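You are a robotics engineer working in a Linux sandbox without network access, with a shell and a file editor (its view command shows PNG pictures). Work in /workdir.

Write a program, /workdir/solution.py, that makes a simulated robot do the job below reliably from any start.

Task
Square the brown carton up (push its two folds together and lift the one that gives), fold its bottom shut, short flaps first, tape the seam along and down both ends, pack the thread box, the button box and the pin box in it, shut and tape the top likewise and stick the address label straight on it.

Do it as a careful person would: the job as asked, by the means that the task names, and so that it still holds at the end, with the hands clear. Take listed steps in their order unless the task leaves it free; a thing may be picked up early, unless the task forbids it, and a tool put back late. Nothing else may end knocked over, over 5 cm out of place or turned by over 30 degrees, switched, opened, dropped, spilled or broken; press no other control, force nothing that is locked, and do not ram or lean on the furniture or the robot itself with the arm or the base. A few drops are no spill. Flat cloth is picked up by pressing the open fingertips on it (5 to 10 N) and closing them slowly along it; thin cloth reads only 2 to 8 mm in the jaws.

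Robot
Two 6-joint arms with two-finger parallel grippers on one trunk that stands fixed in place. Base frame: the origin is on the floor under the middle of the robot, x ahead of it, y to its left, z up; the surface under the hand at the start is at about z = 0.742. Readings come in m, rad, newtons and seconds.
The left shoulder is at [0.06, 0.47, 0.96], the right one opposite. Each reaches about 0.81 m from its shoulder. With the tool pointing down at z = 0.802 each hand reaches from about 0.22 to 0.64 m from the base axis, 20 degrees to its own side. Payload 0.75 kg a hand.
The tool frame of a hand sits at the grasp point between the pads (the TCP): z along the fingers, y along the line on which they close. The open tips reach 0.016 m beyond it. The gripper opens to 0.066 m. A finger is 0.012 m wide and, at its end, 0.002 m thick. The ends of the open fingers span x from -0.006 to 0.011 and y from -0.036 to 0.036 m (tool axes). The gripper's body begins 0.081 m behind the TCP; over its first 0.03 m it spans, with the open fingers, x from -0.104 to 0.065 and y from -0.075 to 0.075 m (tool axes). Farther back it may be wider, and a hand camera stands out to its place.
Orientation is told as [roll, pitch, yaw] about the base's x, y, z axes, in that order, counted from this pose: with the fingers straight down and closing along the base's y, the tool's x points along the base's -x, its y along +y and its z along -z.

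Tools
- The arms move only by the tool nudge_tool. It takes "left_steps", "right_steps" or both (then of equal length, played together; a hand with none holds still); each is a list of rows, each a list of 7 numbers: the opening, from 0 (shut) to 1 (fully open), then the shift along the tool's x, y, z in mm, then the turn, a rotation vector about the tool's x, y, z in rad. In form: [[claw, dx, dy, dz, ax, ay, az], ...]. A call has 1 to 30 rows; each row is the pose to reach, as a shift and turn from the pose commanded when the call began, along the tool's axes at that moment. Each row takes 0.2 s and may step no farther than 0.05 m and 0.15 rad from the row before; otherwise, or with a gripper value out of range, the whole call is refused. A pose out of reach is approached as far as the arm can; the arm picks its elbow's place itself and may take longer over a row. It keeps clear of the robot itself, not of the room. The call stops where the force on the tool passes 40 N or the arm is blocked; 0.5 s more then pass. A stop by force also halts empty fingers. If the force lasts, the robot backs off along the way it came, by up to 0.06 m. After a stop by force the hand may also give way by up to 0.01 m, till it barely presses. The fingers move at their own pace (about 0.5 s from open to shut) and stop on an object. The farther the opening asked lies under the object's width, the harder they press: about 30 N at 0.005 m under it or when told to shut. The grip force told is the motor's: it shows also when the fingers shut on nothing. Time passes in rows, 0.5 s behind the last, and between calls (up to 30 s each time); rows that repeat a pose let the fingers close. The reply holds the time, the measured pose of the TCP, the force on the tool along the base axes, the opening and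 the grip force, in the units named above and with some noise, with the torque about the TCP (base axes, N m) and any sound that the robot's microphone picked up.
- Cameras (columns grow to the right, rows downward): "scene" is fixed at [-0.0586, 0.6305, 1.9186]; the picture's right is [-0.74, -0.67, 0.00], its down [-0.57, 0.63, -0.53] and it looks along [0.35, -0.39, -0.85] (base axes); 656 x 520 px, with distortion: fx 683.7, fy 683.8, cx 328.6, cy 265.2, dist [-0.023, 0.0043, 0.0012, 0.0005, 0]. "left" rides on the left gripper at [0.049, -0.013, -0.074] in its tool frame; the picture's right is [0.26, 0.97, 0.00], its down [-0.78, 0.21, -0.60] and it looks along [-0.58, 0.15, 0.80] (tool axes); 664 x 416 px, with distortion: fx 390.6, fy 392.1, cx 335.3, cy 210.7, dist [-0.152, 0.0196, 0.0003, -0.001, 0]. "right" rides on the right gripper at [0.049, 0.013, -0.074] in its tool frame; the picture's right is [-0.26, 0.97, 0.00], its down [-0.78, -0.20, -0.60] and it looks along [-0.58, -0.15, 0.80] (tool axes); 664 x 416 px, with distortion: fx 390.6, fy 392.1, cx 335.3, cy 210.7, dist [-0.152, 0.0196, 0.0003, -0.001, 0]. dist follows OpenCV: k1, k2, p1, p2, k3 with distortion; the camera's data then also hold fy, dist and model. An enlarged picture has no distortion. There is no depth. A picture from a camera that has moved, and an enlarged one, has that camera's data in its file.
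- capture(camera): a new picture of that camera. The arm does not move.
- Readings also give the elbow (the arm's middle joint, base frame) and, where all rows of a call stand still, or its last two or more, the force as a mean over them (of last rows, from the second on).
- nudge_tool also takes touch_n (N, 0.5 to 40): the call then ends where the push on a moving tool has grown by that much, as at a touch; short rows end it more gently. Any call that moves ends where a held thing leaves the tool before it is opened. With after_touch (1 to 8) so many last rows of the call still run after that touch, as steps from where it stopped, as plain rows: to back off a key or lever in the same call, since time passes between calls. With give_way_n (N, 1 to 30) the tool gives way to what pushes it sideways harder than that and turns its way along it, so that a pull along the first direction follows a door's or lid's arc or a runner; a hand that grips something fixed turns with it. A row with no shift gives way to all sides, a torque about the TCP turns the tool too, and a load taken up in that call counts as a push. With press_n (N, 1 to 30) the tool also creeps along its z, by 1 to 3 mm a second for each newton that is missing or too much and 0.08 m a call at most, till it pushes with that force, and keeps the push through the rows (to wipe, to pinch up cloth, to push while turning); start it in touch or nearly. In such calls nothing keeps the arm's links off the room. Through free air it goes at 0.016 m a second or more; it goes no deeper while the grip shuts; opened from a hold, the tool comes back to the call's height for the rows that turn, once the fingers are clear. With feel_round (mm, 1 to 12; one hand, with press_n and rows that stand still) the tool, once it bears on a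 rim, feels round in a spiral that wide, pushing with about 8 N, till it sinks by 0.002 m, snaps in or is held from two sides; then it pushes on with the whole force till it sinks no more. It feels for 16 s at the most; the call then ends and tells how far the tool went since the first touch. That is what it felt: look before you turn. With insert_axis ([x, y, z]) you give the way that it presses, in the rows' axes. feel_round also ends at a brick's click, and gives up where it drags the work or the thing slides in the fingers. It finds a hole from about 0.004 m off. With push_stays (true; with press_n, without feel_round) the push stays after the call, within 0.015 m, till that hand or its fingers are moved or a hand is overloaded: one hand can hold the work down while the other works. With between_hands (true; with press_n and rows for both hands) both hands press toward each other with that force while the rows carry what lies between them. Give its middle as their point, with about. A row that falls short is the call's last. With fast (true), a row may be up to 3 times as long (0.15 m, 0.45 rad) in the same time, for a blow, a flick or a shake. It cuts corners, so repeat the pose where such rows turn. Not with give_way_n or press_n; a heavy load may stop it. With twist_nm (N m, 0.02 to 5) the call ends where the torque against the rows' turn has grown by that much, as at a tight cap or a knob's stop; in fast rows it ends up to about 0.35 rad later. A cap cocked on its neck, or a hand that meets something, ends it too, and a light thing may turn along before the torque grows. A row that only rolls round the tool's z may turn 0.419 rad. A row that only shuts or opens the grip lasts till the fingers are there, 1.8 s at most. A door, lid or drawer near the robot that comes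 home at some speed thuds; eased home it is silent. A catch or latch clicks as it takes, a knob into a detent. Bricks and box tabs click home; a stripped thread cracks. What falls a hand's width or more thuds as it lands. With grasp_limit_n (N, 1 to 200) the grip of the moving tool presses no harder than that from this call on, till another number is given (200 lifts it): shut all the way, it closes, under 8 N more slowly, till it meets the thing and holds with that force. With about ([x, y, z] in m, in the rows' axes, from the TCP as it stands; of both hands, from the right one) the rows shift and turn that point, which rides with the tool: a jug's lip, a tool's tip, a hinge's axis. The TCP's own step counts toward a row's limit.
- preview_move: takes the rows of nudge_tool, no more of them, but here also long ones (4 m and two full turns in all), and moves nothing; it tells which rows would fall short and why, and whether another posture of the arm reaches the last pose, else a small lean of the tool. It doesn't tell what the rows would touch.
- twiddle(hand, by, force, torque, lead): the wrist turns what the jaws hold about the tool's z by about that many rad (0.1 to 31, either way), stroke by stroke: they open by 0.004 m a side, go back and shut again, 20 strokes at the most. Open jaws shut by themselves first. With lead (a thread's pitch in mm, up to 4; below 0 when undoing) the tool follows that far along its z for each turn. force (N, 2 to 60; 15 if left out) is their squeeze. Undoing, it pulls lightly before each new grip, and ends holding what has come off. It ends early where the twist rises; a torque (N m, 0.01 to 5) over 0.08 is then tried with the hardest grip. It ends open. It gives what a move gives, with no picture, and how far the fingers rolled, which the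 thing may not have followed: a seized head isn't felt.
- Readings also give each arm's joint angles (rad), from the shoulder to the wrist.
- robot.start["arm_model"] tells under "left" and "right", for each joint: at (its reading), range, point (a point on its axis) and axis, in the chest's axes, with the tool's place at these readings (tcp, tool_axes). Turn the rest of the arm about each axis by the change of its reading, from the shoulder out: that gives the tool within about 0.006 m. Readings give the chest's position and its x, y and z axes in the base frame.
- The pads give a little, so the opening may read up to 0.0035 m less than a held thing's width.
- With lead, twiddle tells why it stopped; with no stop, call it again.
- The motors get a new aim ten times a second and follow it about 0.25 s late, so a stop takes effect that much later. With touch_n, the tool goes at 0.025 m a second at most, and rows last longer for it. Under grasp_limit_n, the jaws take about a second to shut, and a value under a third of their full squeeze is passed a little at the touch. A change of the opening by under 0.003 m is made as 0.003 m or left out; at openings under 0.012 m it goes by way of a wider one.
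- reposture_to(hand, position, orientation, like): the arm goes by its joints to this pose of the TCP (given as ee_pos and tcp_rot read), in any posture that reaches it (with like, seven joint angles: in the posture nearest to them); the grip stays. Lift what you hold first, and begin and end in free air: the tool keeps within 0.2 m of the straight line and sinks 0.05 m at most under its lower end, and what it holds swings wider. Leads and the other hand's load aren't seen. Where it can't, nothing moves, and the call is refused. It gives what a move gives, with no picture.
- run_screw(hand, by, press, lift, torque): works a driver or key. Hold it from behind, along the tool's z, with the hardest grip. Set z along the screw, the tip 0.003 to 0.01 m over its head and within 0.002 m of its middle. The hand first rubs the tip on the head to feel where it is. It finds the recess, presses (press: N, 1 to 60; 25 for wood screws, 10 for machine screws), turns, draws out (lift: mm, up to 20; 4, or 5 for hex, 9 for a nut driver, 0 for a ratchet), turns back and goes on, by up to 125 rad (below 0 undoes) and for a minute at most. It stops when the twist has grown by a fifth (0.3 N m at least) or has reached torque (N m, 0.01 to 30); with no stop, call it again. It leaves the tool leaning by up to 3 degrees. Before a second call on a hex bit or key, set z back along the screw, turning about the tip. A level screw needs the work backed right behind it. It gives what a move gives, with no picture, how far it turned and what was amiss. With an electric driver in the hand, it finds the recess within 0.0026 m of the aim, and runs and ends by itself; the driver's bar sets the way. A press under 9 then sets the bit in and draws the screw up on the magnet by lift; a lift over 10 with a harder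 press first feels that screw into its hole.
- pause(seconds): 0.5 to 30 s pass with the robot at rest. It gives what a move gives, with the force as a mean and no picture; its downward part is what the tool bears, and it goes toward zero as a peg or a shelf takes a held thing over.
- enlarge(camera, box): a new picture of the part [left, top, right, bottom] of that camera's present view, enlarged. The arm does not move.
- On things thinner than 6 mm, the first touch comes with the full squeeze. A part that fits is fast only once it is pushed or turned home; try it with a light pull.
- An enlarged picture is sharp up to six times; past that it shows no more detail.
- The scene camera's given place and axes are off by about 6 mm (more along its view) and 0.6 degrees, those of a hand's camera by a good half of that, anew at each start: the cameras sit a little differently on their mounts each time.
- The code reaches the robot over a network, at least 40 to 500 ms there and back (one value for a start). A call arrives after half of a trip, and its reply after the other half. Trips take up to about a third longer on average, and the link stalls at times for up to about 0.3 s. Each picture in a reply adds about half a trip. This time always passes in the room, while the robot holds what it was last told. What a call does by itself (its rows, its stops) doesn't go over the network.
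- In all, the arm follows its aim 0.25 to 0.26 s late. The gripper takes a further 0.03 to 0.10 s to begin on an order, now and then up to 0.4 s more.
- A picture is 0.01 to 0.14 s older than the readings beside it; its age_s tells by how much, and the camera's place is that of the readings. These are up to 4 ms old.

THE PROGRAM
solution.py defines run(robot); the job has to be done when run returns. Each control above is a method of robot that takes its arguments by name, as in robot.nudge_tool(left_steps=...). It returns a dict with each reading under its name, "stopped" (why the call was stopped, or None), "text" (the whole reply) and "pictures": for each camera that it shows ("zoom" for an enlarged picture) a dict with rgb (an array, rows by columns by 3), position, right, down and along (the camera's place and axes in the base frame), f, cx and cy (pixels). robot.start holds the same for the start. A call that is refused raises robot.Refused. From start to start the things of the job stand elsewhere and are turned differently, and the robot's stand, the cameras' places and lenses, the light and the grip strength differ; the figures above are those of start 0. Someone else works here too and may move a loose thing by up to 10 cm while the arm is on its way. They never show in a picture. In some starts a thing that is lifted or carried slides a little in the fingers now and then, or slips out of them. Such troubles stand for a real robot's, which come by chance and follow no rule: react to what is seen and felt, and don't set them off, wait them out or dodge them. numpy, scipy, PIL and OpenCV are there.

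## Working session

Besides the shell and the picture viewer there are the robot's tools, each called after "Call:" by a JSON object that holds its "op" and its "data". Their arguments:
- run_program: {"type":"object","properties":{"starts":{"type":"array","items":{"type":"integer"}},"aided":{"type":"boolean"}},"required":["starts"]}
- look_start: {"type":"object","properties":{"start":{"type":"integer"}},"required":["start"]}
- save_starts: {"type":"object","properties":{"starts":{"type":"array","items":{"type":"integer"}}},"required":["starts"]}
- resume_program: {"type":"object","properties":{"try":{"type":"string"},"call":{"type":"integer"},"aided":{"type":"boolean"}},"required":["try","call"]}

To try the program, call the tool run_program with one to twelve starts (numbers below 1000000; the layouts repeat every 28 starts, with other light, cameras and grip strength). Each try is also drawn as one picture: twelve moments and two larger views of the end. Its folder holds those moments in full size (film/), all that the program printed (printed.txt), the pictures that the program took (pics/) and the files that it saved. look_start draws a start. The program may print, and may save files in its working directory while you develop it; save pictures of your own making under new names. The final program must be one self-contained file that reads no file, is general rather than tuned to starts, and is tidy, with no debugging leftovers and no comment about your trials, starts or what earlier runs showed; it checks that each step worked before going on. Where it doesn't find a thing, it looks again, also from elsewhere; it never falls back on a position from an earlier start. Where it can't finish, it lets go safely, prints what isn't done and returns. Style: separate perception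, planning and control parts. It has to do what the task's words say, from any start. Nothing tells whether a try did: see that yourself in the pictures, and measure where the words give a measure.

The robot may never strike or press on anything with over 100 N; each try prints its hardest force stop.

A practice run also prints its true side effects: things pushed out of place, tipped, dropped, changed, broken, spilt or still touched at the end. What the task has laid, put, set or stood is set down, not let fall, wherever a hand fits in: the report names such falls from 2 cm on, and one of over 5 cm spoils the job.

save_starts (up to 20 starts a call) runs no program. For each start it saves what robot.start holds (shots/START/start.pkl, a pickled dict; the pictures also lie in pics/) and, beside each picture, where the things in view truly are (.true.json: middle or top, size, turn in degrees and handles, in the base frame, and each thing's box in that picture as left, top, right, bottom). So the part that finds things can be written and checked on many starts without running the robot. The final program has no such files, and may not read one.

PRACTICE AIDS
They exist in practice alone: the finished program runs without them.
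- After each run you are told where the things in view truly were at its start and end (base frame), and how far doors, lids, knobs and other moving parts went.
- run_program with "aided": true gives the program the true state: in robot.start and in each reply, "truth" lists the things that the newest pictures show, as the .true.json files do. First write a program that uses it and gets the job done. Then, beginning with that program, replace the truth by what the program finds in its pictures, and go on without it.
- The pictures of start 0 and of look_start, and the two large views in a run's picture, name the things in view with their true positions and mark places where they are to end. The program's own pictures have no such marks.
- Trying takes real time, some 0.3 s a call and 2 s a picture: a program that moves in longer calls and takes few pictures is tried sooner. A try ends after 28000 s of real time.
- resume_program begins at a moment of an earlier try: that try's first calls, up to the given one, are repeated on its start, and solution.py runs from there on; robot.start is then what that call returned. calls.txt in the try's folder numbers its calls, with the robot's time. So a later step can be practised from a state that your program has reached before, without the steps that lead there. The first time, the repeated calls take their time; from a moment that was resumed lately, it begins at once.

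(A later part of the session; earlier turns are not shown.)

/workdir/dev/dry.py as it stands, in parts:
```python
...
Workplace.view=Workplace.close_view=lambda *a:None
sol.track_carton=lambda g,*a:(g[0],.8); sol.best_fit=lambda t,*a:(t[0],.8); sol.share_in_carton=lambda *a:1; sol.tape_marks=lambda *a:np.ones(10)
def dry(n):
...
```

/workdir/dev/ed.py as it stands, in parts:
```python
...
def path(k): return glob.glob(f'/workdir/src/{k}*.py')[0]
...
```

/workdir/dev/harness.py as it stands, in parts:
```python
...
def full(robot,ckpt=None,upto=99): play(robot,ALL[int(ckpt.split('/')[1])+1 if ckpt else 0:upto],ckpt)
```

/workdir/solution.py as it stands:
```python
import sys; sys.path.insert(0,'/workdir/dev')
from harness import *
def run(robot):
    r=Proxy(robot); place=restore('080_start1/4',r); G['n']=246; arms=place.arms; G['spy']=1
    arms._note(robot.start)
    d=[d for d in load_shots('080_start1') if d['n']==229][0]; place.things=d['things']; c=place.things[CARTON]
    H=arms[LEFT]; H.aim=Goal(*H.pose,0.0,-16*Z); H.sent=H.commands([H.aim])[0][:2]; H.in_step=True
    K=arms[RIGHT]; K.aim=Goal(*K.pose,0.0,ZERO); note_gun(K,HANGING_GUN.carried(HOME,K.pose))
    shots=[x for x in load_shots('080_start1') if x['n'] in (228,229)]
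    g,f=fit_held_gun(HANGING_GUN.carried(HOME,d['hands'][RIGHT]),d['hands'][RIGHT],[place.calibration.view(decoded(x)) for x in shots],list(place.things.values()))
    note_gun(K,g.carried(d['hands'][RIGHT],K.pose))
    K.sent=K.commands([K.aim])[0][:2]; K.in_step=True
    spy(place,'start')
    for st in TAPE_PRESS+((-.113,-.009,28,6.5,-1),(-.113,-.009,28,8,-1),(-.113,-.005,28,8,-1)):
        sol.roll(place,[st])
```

```bash
cd /workdir; grep -h "CKPT" runs/080_start24/log.txt | tail -3; ls -la --time-style=full-iso runs/080_*/log.txt; time dev/D
```

```text
[624] CKPT 10 t=1460 real=1465 cpu=54
[664] CKPT 11 t=1556 real=1575 cpu=56
[677] CKPT 12 t=1588 real=1596 cpu=57
-rw-r--r-- 1 agent agent 16343 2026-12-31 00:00:57.007662715 +0000 runs/080_start1/log.txt
-rw-r--r-- 1 agent agent 10377 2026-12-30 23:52:57.025304899 +0000 runs/080_start13/log.txt
-rw-r--r-- 1 agent agent 11941 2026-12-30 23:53:35.915566126 +0000 runs/080_start15/log.txt
-rw-r--r-- 1 agent agent  5243 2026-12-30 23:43:15.089923681 +0000 runs/080_start16/log.txt
-rw-r--r-- 1 agent agent  9986 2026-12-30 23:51:03.391705858 +0000 runs/080_start21/log.txt
-rw-r--r-- 1 agent agent 15181 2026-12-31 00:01:04.878702016 +0000 runs/080_start24/log.txt
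-rw-r--r-- 1 agent agent 21994 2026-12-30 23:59:27.726862877 +0000 runs/080_start7/log.txt
-rw-r--r-- 1 agent agent  9007 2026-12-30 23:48:46.710023504 +0000 runs/080_start8/log.txt
0 65 calls 14s {}  "/workdir/src/35_shapes.py", line 257, in search_carton
    best = fit_carton(guesses[0], [view], others)
  File "/workdir/src/35_shapes.py", line 238, in fit_carton
    carton = refine(carton, views, spread, others, (0.02, 0.012, 0.008))
  File "/workdir/src/30_vision.py", line 329, in refine
    outlines = [Outline(now, view, others) for view in views]
                ~~~~~~~^^^^^^^^^^^^^^^^^^^
  File "/workdir/src/30_vision.py", line 224, in __init__
    rays = unit(points - view.position)
                         ^^^^^^^^^^^^^
AttributeError: 'NoneType' object has no attribute 'position'

2 48 calls 8s {}  "/workdir/src/35_shapes.py", line 257, in search_carton
    best = fit_carton(guesses[0], [view], others)
  File "/workdir/src/35_shapes.py", line 238, in fit_carton
    carton = refine(carton, views, spread, others, (0.02, 0.012, 0.008))
  File "/workdir/src/30_vision.py", line 329, in refine
    outlines = [Outline(now, view, others) for view in views]
                ~~~~~~~^^^^^^^^^^^^^^^^^^^
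  File "/workdir/src/30_vision.py", line 224, in __init__
    rays = unit(points - view.position)
                         ^^^^^^^^^^^^^
AttributeError: 'NoneType' object has no attribute 'position'

4 62 calls 11s {}  "/workdir/src/35_shapes.py", line 257, in search_carton
    best = fit_carton(guesses[0], [view], others)
  File "/workdir/src/35_shapes.py", line 238, in fit_carton
    carton = refine(carton, views, spread, others, (0.02, 0.012, 0.008))
  File "/workdir/src/30_vision.py", line 329, in refine
    outlines = [Outline(now, view, others) for view in views]
                ~~~~~~~^^^^^^^^^^^^^^^^^^^
  File "/workdir/src/30_vision.py", line 224, in __init__
    rays = unit(points - view.position)
                         ^^^^^^^^^^^^^
AttributeError: 'NoneType' object has no attribute 'position'

6 64 calls 21s {}  "/workdir/src/35_shapes.py", line 257, in search_carton
    best = fit_carton(guesses[0], [view], others)
  File "/workdir/src/35_shapes.py", line 238, in fit_carton
    carton = refine(carton, views, spread, others, (0.02, 0.012, 0.008))
real	3m34.745s
user	6m3.615s
sys	0m1.955s
```

```bash
cd /workdir; cat src/80_survey.py src/82_square.py src/86_pack.py
```

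```text
# ======================================================================================
# The job
# ======================================================================================

MIDDLE = vec(0.43, 0.03, MAT_Z)
WHOLE_TABLE = (0.2, 0.75, -0.6, 0.65)
LOOKS = (vec(0.3, 0, -1), vec(0.2, 0.7, -1), vec(0.9, 0, -1), vec(0.2, -0.6, -1))


def calibrate(place):
    """Finds the mat, and from pictures of it the errors of both arms and all cameras."""
    for side in SIDES:
        place.rest(side, around(MIDDLE, 0.2))
    shots = [place.shoot("scene")]
    view = View(shots[0].picture, shots[0].balls)
    mat = sightings(Thing(MAT_SHAPE, MIDDLE, LEVEL), [view], WHOLE_TABLE, (-8, 0, 8))[0]
    mat = refine(mat, [view], (0.02, 0.02, 0, 0, 0, 5))
    poster = find_poster(mat, view)
    place.fixtures["poster"] = poster_block(poster) if poster else backdrop(mat.p[0] + 0.17)
    shots.append(place.shoot_closely(mat.p, 0.24))
    for attempt in range(3):
        for side in SIDES:
            for goal in plan_calibration(place.arms[side], mat, place.obstacles(side), 8, attempt):
                place.travel(side, goal)
                shots.append(place.shoot(side))
            place.rest(side, around(mat.p, 0.2))
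        calibration = Calibration(mat)
        cameras = [shot.camera for shot in calibration.fit(shots)]
        if min(map(cameras.count, SIDES)) >= 6 and "scene" in cameras:
            break
        mat = calibration.mat
    else:
        raise Trouble("the pictures of the mat do not agree with one another")
    place.calibration = calibration
    for side in SIDES:
        place.arms.calibrate(side, calibration.offsets(side))
    place.things["mat"] = calibration.mat


def scan(place):
    """Views of the whole table from the scene camera and both hands."""
    middle = place.things["mat"].p
    for side in SIDES:
        place.rest(side, around(middle, 0.2))
    views = [place.view("scene")] + [place.close_view(middle + y * Y, 0.25) for y in (-0.35, 0, 0.35)]
    for (side, y), x in itertools.product(zip(SIDES, (0.35, -0.33)), (-0.06, 0.14)):
        if not place.arms[side].holding:
            views.append(place.look(side, middle + vec(x, y, 0.02), 0.15, LOOKS[0], 0.33))
    return views


def recognise(place, name, views):
    """A thing's likeliest place in the views, and whether they leave no doubt of it."""
    kind, others, fits = KINDS[name], place.others(name), []
    if name in place.things:
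        fits.append(best_fit([place.things[name]], views, others))
    if not fits or fits[0][1] < kind.least:
        thing, fit = find(kind, views, WHOLE_TABLE, others)
        fits.append((right_way_round(thing, views) if name == CARTON else thing, fit))
        if name in place.tumbled and name in BOX_SIZES:
            fits.append(find(on_its_side(name), views, WHOLE_TABLE, others))
    thing, fit = max(fits, key=lambda entry: entry[1] - 0.05 * (entry is not fits[0]))
    print("recognise", name, thing.p.round(3), round(heading(thing.R[:, 0])), [round(float(f[1]), 2) for f in fits])
    return thing, fit >= kind.least


def locate(place, name, views):
    """Finds a thing on the table in the views; failing that, looks again from elsewhere."""
    radius = KINDS[name].radius
    thing, sure = recognise(place, name, views)
    for attempt in range(2 * len(LOOKS)):
        if sure:
            break
        if attempt % len(LOOKS) == 2:
            views = scan(place)
        else:
            side = LEFT if thing.p[1] > 0 else RIGHT
            views = [place.look(side, thing.p, radius, LOOKS[attempt % len(LOOKS)], 0.2 + radius / 2),
                     place.close_view(thing.p, radius + 0.1)] + views[:1] * (attempt > 0)
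        thing, sure = recognise(place, name, views)
    if not sure:
        raise Trouble(f"the {name} is not to be found")
    place.things[name] = thing
    return thing


def find_lost(place, names):
    """Looks for those of the named things that are neither in a hand nor at a known place."""
    for name in names:
        if name not in (*place.things, *(place.arms[side].holding for side in SIDES)):
            place.tumbled.add(name)
            locate(place, name, scan(place))


def has_moved(place, name, views, tolerance=0.004):
    """Looks whether a thing still lies where it was taken to lie."""
    before = place.things[name]
    after = locate(place, name, views)
    return norm(after.p - before.p) > tolerance or abs(turned_by(name, before, after)) > 7


def turned_by(name, before, after):
    return wrap(heading(after.R[:, 0]) - heading(before.R[:, 0]), KINDS[name].period)


def last_look(place, name, views, path):
    """A path to a thing, shifted to where the views show it; None if it has moved far."""
    before = place.things[name]
    if has_moved(place, name, views, 0.01):
        return None
    after = place.things[name]
    change = turn(Z, turned_by(name, before, after))
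    return [goal._replace(p=after.p + change @ (goal.p - before.p), R=change @ goal.R)
            for goal in path]


def survey(place):
    views, doubtful = scan(place), []
    for name in KINDS:
        thing, sure = recognise(place, name, views)
        if sure:
            place.things[name] = thing
        else:
            doubtful.append(name)
    for name in doubtful:
        locate(place, name, views)
    del place.fixtures["clutter"]
def take_box(place, name, along, tilts):
    """Grips a box with the left hand and lifts it off the table."""
    arms = place.arms
    for _ in range(6):
        size = box_extent(name, place.things[name])
        path, _ = easiest(LEFT, box_grasps(place.things[name], size, along, tilts),
                          Obstacles(place.blocks(("table", "mat", name))))
        place.travel(LEFT, path[0])
        path = last_look(place, name, [place.view(LEFT), place.close_view(path[1].p, 0.12)], path)
        if not path:
            continue
        above, goal = path
        arms.move({LEFT: goal.by(0.03 * Z)})
        arms.settle(LEFT)
        arms.move({LEFT: goal}, step=0.01)
        arms.grip(LEFT, 0.0, hold=6, grasp_limit_n=12)
        arms[LEFT].hold(name, place.things.pop(name), box_balls(name))
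        try:
            arms.move({LEFT: goal.by(0.018 * Z, grip=0.0)}, step=0.008)
        except Stopped:
            pass
        if abs(arms[LEFT].opening - size[1]) < 0.005:
            return
        arms.move({LEFT: goal._replace(grip=0.0)}, step=0.008)
        place.put_down(LEFT)
        arms.move({LEFT: [goal, goal, above]}, step=0.015)
    raise Trouble(f"the {name} could not be picked up")


def set_box_down(place, keep_clear):
    """Sets the box in the left hand down on the table, away from the given balls."""
    arms, hand = place.arms, place.arms[LEFT]
    name = hand.holding
    goal = plan_parking(hand, keep_clear, Obstacles(place.blocks(("table", "mat"))),
                        place.things["mat"])
    place.travel(LEFT, goal.by(0.018 * Z), room=0.004)
    arms.move({LEFT: goal.by(0.001 * Z)}, step=0.008)
    arms.grip(LEFT, 1.0)
    place.put_down(LEFT)
    arms.shift(LEFT, 0.07 * Z)
    locate(place, name, [place.view(LEFT), place.close_view(goal.p, 0.12)])


def carton_views(place, radius=0.25):
    carton = place.things[CARTON]
    return [place.close_view(carton.edge_points(slice(None)).mean(0), radius)] + [place.view(side) for side in SIDES]


def slide_flat(place, target):
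    """Presses on the flat carton with both hands and slides it toward the target."""
    arms, carton = place.arms, place.things[CARTON]
    paths, end = plan_slide(carton, target, place.fixed(boxes=True), 6)
    for side in SIDES:
        place.rest(side, around(carton.p, 0.2))
    for side, path in paths.items():
        place.travel(side, path[0].by(0.05 * Z, push=ZERO))
    if has_moved(place, CARTON, carton_views(place), 0.01):
        return
    arms.move({side: [path[0].by(0.012 * Z, push=ZERO), path[0]] for side, path in paths.items()}, step=0.012)
    arms.move(paths, step=0.012, hold=2)
    arms.move({side: [path[-1].by(push=ZERO), path[-1].by(0.08 * Z, push=ZERO)] for side, path in paths.items()})
    for side in SIDES:
        place.rest(side, around(carton.p, 0.2))
    place.things[CARTON] = end
    locate(place, CARTON, carton_views(place))


def lay_out(place):
    """Makes room, and slides the flat carton to where both hands can get at its folds."""
    mat = place.things["mat"]
    for _ in range(14):
        carton = place.things[CARTON]
        target = plan_flat_place(carton, place.fixed(), mat)
        costs = [flat_place_cost(spot, place.fixed(), mat) for spot in (carton, target)]
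        print("lay out", carton.p.round(3), heading(carton.u), target.p.round(3), heading(target.u), costs)
        if costs[0] < costs[1] + 0.25:
            target = carton
        needed = room_needed(carton, target)
        in_the_way = [name for name in BOX_SIZES if name in place.things
                      and Obstacles(place.things[name].blocks()).gap(*needed) < 0.008]
        if place.arms[LEFT].holding:
            set_box_down(place, needed)
        elif in_the_way:
            name = max(in_the_way, key=lambda name: place.things[name].p[1])
            take_box(place, name, 0.0, (0, 10, 20))
            set_box_down(place, needed)
        elif target is carton:
            return
        else:
            slide_flat(place, target)
    raise Trouble("the flat carton could not be slid to a place with room to square it up")


def track(place, views, loose=(), guesses=()):
    """Follows the opened carton in the views; tells whether they leave no doubt of it."""
    carton, fit = track_carton([place.things[CARTON], *guesses], views, place.others(CARTON), loose)
    print("track", carton.centre.round(3), round(heading(carton.u)), carton.joints[:5].round(), round(float(fit), 2))
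    if fit > 0.35:
        place.things[CARTON] = carton
    return fit > 0.35


def spot_carton(place, guesses=()):
    """Finds the opened carton anywhere in the scene camera's view, before the hands move."""
    carton, fit = search_carton([place.things[CARTON], *guesses], place.view("scene"),
                                place.others(CARTON))
    print("spot", carton.centre.round(3), round(heading(carton.u)), carton.R[2, 2].round(1), round(float(fit), 2))
    if fit > 0.3:
        place.things[CARTON] = carton


def inspect(place, loose=(), guesses=()):
    """Looks at the opened carton with the scene camera and each free hand; gives the views."""
    for ahead, aside in ((0.35, 0.5), (0.8, 0.15), (0.0, 0.9)):
        centre = place.things[CARTON].centre
        views = [place.look(side, centre, 0.15, vec(ahead, sign * aside, -1), 0.34)
                 for side, sign in zip(SIDES, (-1, 1)) if not place.arms[side].holding]
        views.insert(0, place.close_view(centre, 0.26))
        if track(place, views, loose, guesses):
            return views
        spot_carton(place, guesses)
    raise Trouble("the carton does not look as it should")


def carton_has_moved(place, tolerance=0.004):
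    """A last look, with the hands in their places, at whether the carton is where it was."""
    before = place.things[CARTON]
    if not track(place, carton_views(place, 0.26)):
        inspect(place)
        return True
    return apart(before, place.things[CARTON]) > tolerance


def feel_for_folds(place, rises):
    """Sets the shut tips against the folds of the flat carton, so high above the mat."""
    arms, carton = place.arms, place.things[CARTON]
    spots = {side: beside_fold(side, carton, place.things["mat"]) for side in SIDES}
    arms.move({side: goal.by(0.011 * Z) for side, (goal, _) in spots.items()})
    arms.settle(*SIDES)
    folds, heights = at_folds(carton, 2, 0, 0, 24, -0.002), {}
    for side, (goal, ground) in spots.items():
        touch = arms.feel(side, -Z)
        if touch is None or abs(touch[2] - goal.p[2]) > 0.006:
            raise Trouble("a hand did not come down on the table beside its fold")
        heights[side] = touch[2] + MAT_Z - ground + rises[side]
        arms.move({side: Goal(vec(*goal.p[:2], heights[side] + 0.002))})
    arms.move({side: Goal(vec(*folds[side].p[:2], heights[side])) for side in SIDES}, step=0.003)
    for side in SIDES:
        arms.level(side, heights[side])


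def prise_open(place, rises):
    """Pushes the folds of the flat carton together and lifts the one that gives.

    The push grows until the folds come nearer; gives how much stiffer than usual they are.
    """
    arms, carton = place.arms, place.things[CARTON]
    feel_for_folds(place, rises)
    left, right, u = arms[LEFT].aim, arms[RIGHT].aim, carton.u
    stages = [{LEFT: left.by(push=squeeze * u), RIGHT: right.by(lift * Z, push=-squeeze * u)}
              for squeeze, lift in PRISING]
    arms.move(both(stages[:1]), hold=1)
    span = norm(arms[RIGHT].tips - arms[LEFT].tips)
    if abs(span - LENGTH - WIDTH) < 0.012:
        arms.move(both(stages[1:]), step=0.002)
        for squeeze in np.arange(PRISING[-1][0], min(hardest_squeeze(carton), 24), 2):
            goals = at_folds(carton, OPENING[0][0], 0, squeeze, OPENING[0][3])
            goals[LEFT] = left.by(push=goals[LEFT].push)
            arms.move(goals, step=0.003, hold=2)
            closer = span - norm(arms[RIGHT].tips - arms[LEFT].tips)
            print("prise", squeeze, round(span, 4), round(closer, 4))
            if closer > 0.025:
                break
            if closer > 0.0058:
                return (squeeze / PRISING[-1][0]) ** 0.7
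    arms.move(both([stages[0], {LEFT: left, RIGHT: right}]), step=0.006)
    raise Trouble("the fold did not give")


def square_up(place, rises):
    """Opens the carton past square, so that it springs back to square."""
    arms, carton = place.arms, place.things[CARTON]
    flat = carton.corner_angle < 12
    stages = [stage for stage in OPENING[1:] + OVERFOLDING if stage[0] > carton.corner_angle]
    tilt = 24 if flat else stages[0][3]
    ready = at_folds(carton, carton.corner_angle, 0, 0, tilt, 0.007 if flat else 0.02)
    place.take_places({side: goal.by(0.05 * Z) for side, goal in ready.items()})
    if has_moved(place, CARTON, carton_views(place)) if flat else carton_has_moved(place):
        return
    if flat:
        place.stiffness = prise_open(place, rises)
    else:
        arms.move(both([ready, at_folds(carton, carton.corner_angle, 0, 3, tilt)]), step=0.008)
    arms.move(both([at_folds(carton, corner, lift, place.stiffness * squeeze, tilt)
                    for corner, lift, squeeze, tilt in stages]), step=0.008)
    arms.wait(10)
    arms.move(both([at_folds(carton, *stage) for stage in LAYING_BACK]), step=0.008)
    away = at_folds(carton, *AWAY)
    arms.move({side: [goal.by(0.01 * Z), goal.by(0.06 * Z)] for side, goal in away.items()},
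              step=0.015)
    place.things[CARTON] = carton.with_joints(0, 88)
    inspect(place, loose=(0,))


def closing_place(place, top):
    return plan_closing_place(place.fixed(boxes=True), place.fixed(without=GUN),
                              place.things["mat"], top)


def stand_up(place):
    """Takes the lying carton by its upper wall and stands it on its top flaps."""
    arms, hand, carton = place.arms, place.arms[LEFT], place.things[CARTON]
    target, path, _ = plan_standing_up(carton, closing_place(place, False),
                                       place.fixed(boxes=True), place.things["mat"])
    entry, carrying = path[:len(STANDING_ENTRY)], path[len(STANDING_ENTRY):]
    place.rest(RIGHT, around(target.top, 0.15))
    place.travel(LEFT, entry[0])
    if carton_has_moved(place, 0.006):
        return
    arms.settle(LEFT)
    arms.move({LEFT: entry[1:]}, step=0.015)
    arms.grip(LEFT, 0.0, grasp_limit_n=200)
    standing, place.carton_before = target.with_joints(0, carton.corner_angle), [carton]
    place.things[CARTON] = standing.at(standing.p + target.centre - standing.centre)
    arms.move({LEFT: carrying[:-1]}, step=0.02, restarts=1)
    if hand.pose[0][2] - hand.aim.p[2] < 0.008:
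        arms.settle(LEFT)
    arms.lower(LEFT, carrying[-1])
    arms.grip(LEFT, 0.4)
    p, R = carrying[-1][:2]
    arms.move({LEFT: [Goal(point, within_reach(LEFT, point, turn(target.v, -lean) @ R, ZERO))
                      for point, lean in ((p + max(0.04, hand.aim.p[2] - p[2]) * Z, 14),
                                          (p + 0.11 * Z, 28))]})
    spot_carton(place, [carton])
    inspect(place, loose=(0,), guesses=[carton])
    place.carton_before = []
def turn_over(place):
    """Squeezes the carton between two opposite upright edges and turns it about that diagonal."""
    arms, carton = place.arms, place.things[CARTON]
    target = plan_packing_place(place.fixed(boxes=True), place.things["mat"], carton)
    stages = turning_over(carton, target)
    place.take_places({side: at_edge(side, *stages[0], out=0.045) for side in SIDES})
    if carton_has_moved(place):
        return
    arms.move(edge_paths(stages[:1], out=0.012))
    arms.settle(*SIDES)
    arms.move(edge_paths(stages[:1]), step=0.004)
    arms.move(edge_paths(stages[:1], 9), hold=2)
    place.things[CARTON], place.carton_before = target, [carton]
    arms.move(edge_paths(stages, 9), step=0.012, spin=0.07, restarts=2)
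    arms.move(edge_paths(stages[-1:]), step=0.01)
    arms.move(edge_paths(stages[-1:], out=0.05), step=0.01)
    spot_carton(place, [carton])
    inspect(place, guesses=[carton])
    place.carton_before = []


def pack(place, name):
    """Takes a box by one end, lowers it into the carton until it nears the floor and lets go."""
    arms, hand = place.arms, place.arms[LEFT]
    if not hand.holding:
        place.rest(RIGHT, around(place.things[CARTON].top, 0.15))
        take_box(place, name, BOX_SIZES[name][0] / 2 - 0.018, range(PACKING[name][1], 22, 4))
        arms.shift(LEFT, 0.04 * Z, step=0.015)
    way_in, way_out = packing_path(place.things[CARTON], hand.held, name)
    place.travel(LEFT, way_in[0])
    if carton_has_moved(place):
        return
    arms.settle(LEFT)
    arms.move({LEFT: way_in[1:3]}, step=0.02)
    arms.move({LEFT: way_in[3:]}, step=0.008, spin=0.06)
    arms.grip(LEFT, min(1.0, (hand.opening + 0.012) / JAW))
    hand.let_go()
    arms.move({LEFT: way_out}, step=0.02)


def is_packed(place, name):
    """Looks into the carton for a box that is neither on the table nor in the hand."""
    if name in place.things or place.arms[LEFT].holding:
        return False
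    for side, direction in ((LEFT, -Z), (RIGHT, 0.3 * X - Z), (LEFT, 0.4 * Y - Z)):
        view = place.look(side, place.things[CARTON].centre, 0.08, direction, 0.28)
        share = share_in_carton(place.things[CARTON], name, [view])
        print("in carton", name, share)
        if share > 0.15:
            return True
    find_lost(place, [name])
    return False


def draw_along(place, target):
    """Pinches the near short flap of the open carton and draws the carton to the target."""
    arms, carton = place.arms, place.things[CARTON]
    above, *path = easiest(LEFT, turning_paths(carton, target), place.fixed())[0]
    place.rest(RIGHT, around(target.top, 0.15))
    place.travel(LEFT, above)
    if carton_has_moved(place):
        return
    arms.settle(LEFT)
    arms.move({LEFT: path[0]}, step=0.015)
    arms.grip(LEFT, 0.0, hold=4, grasp_limit_n=200)
    arms.move({LEFT: [goal.by(0.004 * Z, grip=0.0) for goal in path] + [path[-1].by(grip=0.0)]},
              step=0.012, spin=0.06)
    arms.grip(LEFT, 0.6)
    arms.shift(LEFT, -0.08 * path[-1].R[:, 2])
    place.things[CARTON] = glide(carton, target, 1)
    inspect(place)


def take_label(place):
    """Pinches the label's free end and peels it off the feeder."""
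    arms, hand, feeder = place.arms, place.arms[RIGHT], place.things[FEEDER]
    place.things[FEEDER] = Thing(FEEDER_SHAPE, feeder.p, feeder.R)
    path = easiest(RIGHT, label_grasps(place.things[FEEDER]), place.fixed(without=FEEDER))[0]
    place.take_places({RIGHT: path[0]})
    path = last_look(place, FEEDER, [place.view(RIGHT), place.close_view(path[1].p, 0.14)], path)
    if not path:
        return
    above, goal, *path = path
    arms.move({RIGHT: above})
    arms.settle(RIGHT)
    arms.move({RIGHT: goal}, step=0.01)
    arms.settle(RIGHT)
    arms.move({RIGHT: path[0]}, hold=2, grasp_limit_n=200)
    arms.move({RIGHT: path[1]}, hold=4)
    arms.move({RIGHT: path[2:]}, step=0.005)
    hand.hold(LABEL, pinched_label(-90).carried(HOME, hand.pose), LABEL_BALLS)
    feeder = place.things[FEEDER]
    place.things[FEEDER] = Thing(BARE_FEEDER_SHAPE, feeder.p, feeder.R)


def lay_label(place):
    """Lays the label on the carton; the left hand holds it while the right lets go, and wipes."""
    arms, hand, carton = place.arms, place.arms[RIGHT], place.things[CARTON]
    place.take_places({RIGHT: label_path(carton, hand.held, LABEL_LAYING)[0]})
    expected = hand.held.carried(HOME, hand.pose)
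    views = [place.look(LEFT, expected.p, 0.06, vec(0.1, -0.6, -1), 0.22), place.close_view(expected.p, 0.12)]
    label, fit = fit_held_label(expected, hand.pose, views, list(place.things.values()))
    print("label", fit, (expected.R.T @ (label.p - expected.p)).round(4), np.degrees(rotvec(expected.R.T @ label.R)).round(1))
    if fit < 0.4:
        hand.let_go()
        raise Trouble("the label is not in the hand")
    hand.hold(LABEL, label, LABEL_BALLS)
    if carton_has_moved(place):
        return
    carton, held = place.things[CARTON], hand.held
    path = label_path(carton, held, LABEL_LAYING)
    arms.move({RIGHT: path[0]}, step=0.01)
    arms.settle(RIGHT)
    arms.move({RIGHT: path[1:]}, step=0.006, spin=0.06)
    hand.let_go()
    place.things[LABEL] = laid_label(carton)
    wipe = easiest(LEFT, wiping_paths(carton), place.fixed())[0]
    place.travel(LEFT, wipe[0], room=0.012)
    bear_down(place, wipe, 12)
    leave = label_path(carton, held, LABEL_LEAVING, 0.15)
    arms.move({RIGHT: leave[0]}, step=0.004, hold=3)
    arms.move({RIGHT: leave[1]}, step=0.004)
    arms.move({LEFT: wipe[1].by(-0.035 * carton.u, push=-8 * Z)}, step=0.005)
    arms.move({RIGHT: leave[2]}, step=0.01)
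    arms.move({LEFT: wipe[1].by(0.047 * carton.u, push=-8 * Z)}, step=0.005)
    lift_off(place)


def label_is_on(place):
    """Looks whether the label lies flat and straight on the top of the carton."""
    carton = place.things[CARTON]
    label = laid_label(carton)
    place.rest(RIGHT, around(carton.top, 0.15))
    views = [place.look(LEFT, label.p, 0.07, -Z, 0.22)]
    place.rest(LEFT, around(carton.top, 0.15))
    label, fit = best_fit([label], views + [place.close_view(label.p, 0.14)], [carton])
    print("label on", fit, carton.R.T @ (label.p - carton.top), heading(label.R[:, 0]) - heading(carton.u))
    return fit > 0.5 and norm(label.R[:, 0] - carton.u) < np.radians(8)
```

```bash
cd /workdir; sed -i 's/^sol.track_carton=lambda g,\*a:(g\[0\],.8);/sol.search_carton=sol.track_carton=lambda g,*a:(g[0],.8);/' dev/dry.py; time dev/D; cat dev/build.py; cat dev/S
```

```text
8 303 calls 25s {'lay_label arms': -9}
19 283 calls 19s {'take_gun r poster': -25, 'put_gun r poster': -25}
21 304 calls 28s {'lay_label arms': -9}
"""concatenates src/*.py; 'load()' execs them with true file names"""
import glob,types,sys
def files(): return sorted(glob.glob('/workdir/src/*.py'))
def text(): return '\n\n\n'.join(open(f).read().strip('\n') for f in files())+'\n'
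def load(name='sol'):
    m=types.ModuleType(name); sys.modules[name]=m
    for f in files(): exec(compile(open(f).read(),f,'exec'),m.__dict__)
    return m
if __name__=='__main__': open('/workdir/solution.py','w').write(text())
#!/bin/bash
# S RUN [grep -v extra]: compact summary of all starts of a run
for d in runs/$1_start*; do echo "== $(basename $d) $(grep CKPT $d/log.txt | tail -1)"; grep 'Trying\|TROUBLE\|!!\|thud\|Error\|REFUSED\|NOT\|DIVERGED\|MOVED\|WRONG\|label on' $d/log.txt | sed 's/np.float64//g; s/; the commanded pose is now the measured one//' | cut -c1-170 | tail -${2:-8}; done
real	6m1.581s
user	10m52.768s
sys	0m10.051s
```

```bash
cd /workdir; cat > solution.py <<'EOF'
import sys; sys.path.insert(0,'/workdir/dev')
from harness import *
def run(robot): full(robot)
EOF
rm -rf bak/src_c; cp -r src bak/src_c
```

```text
(no output)
```

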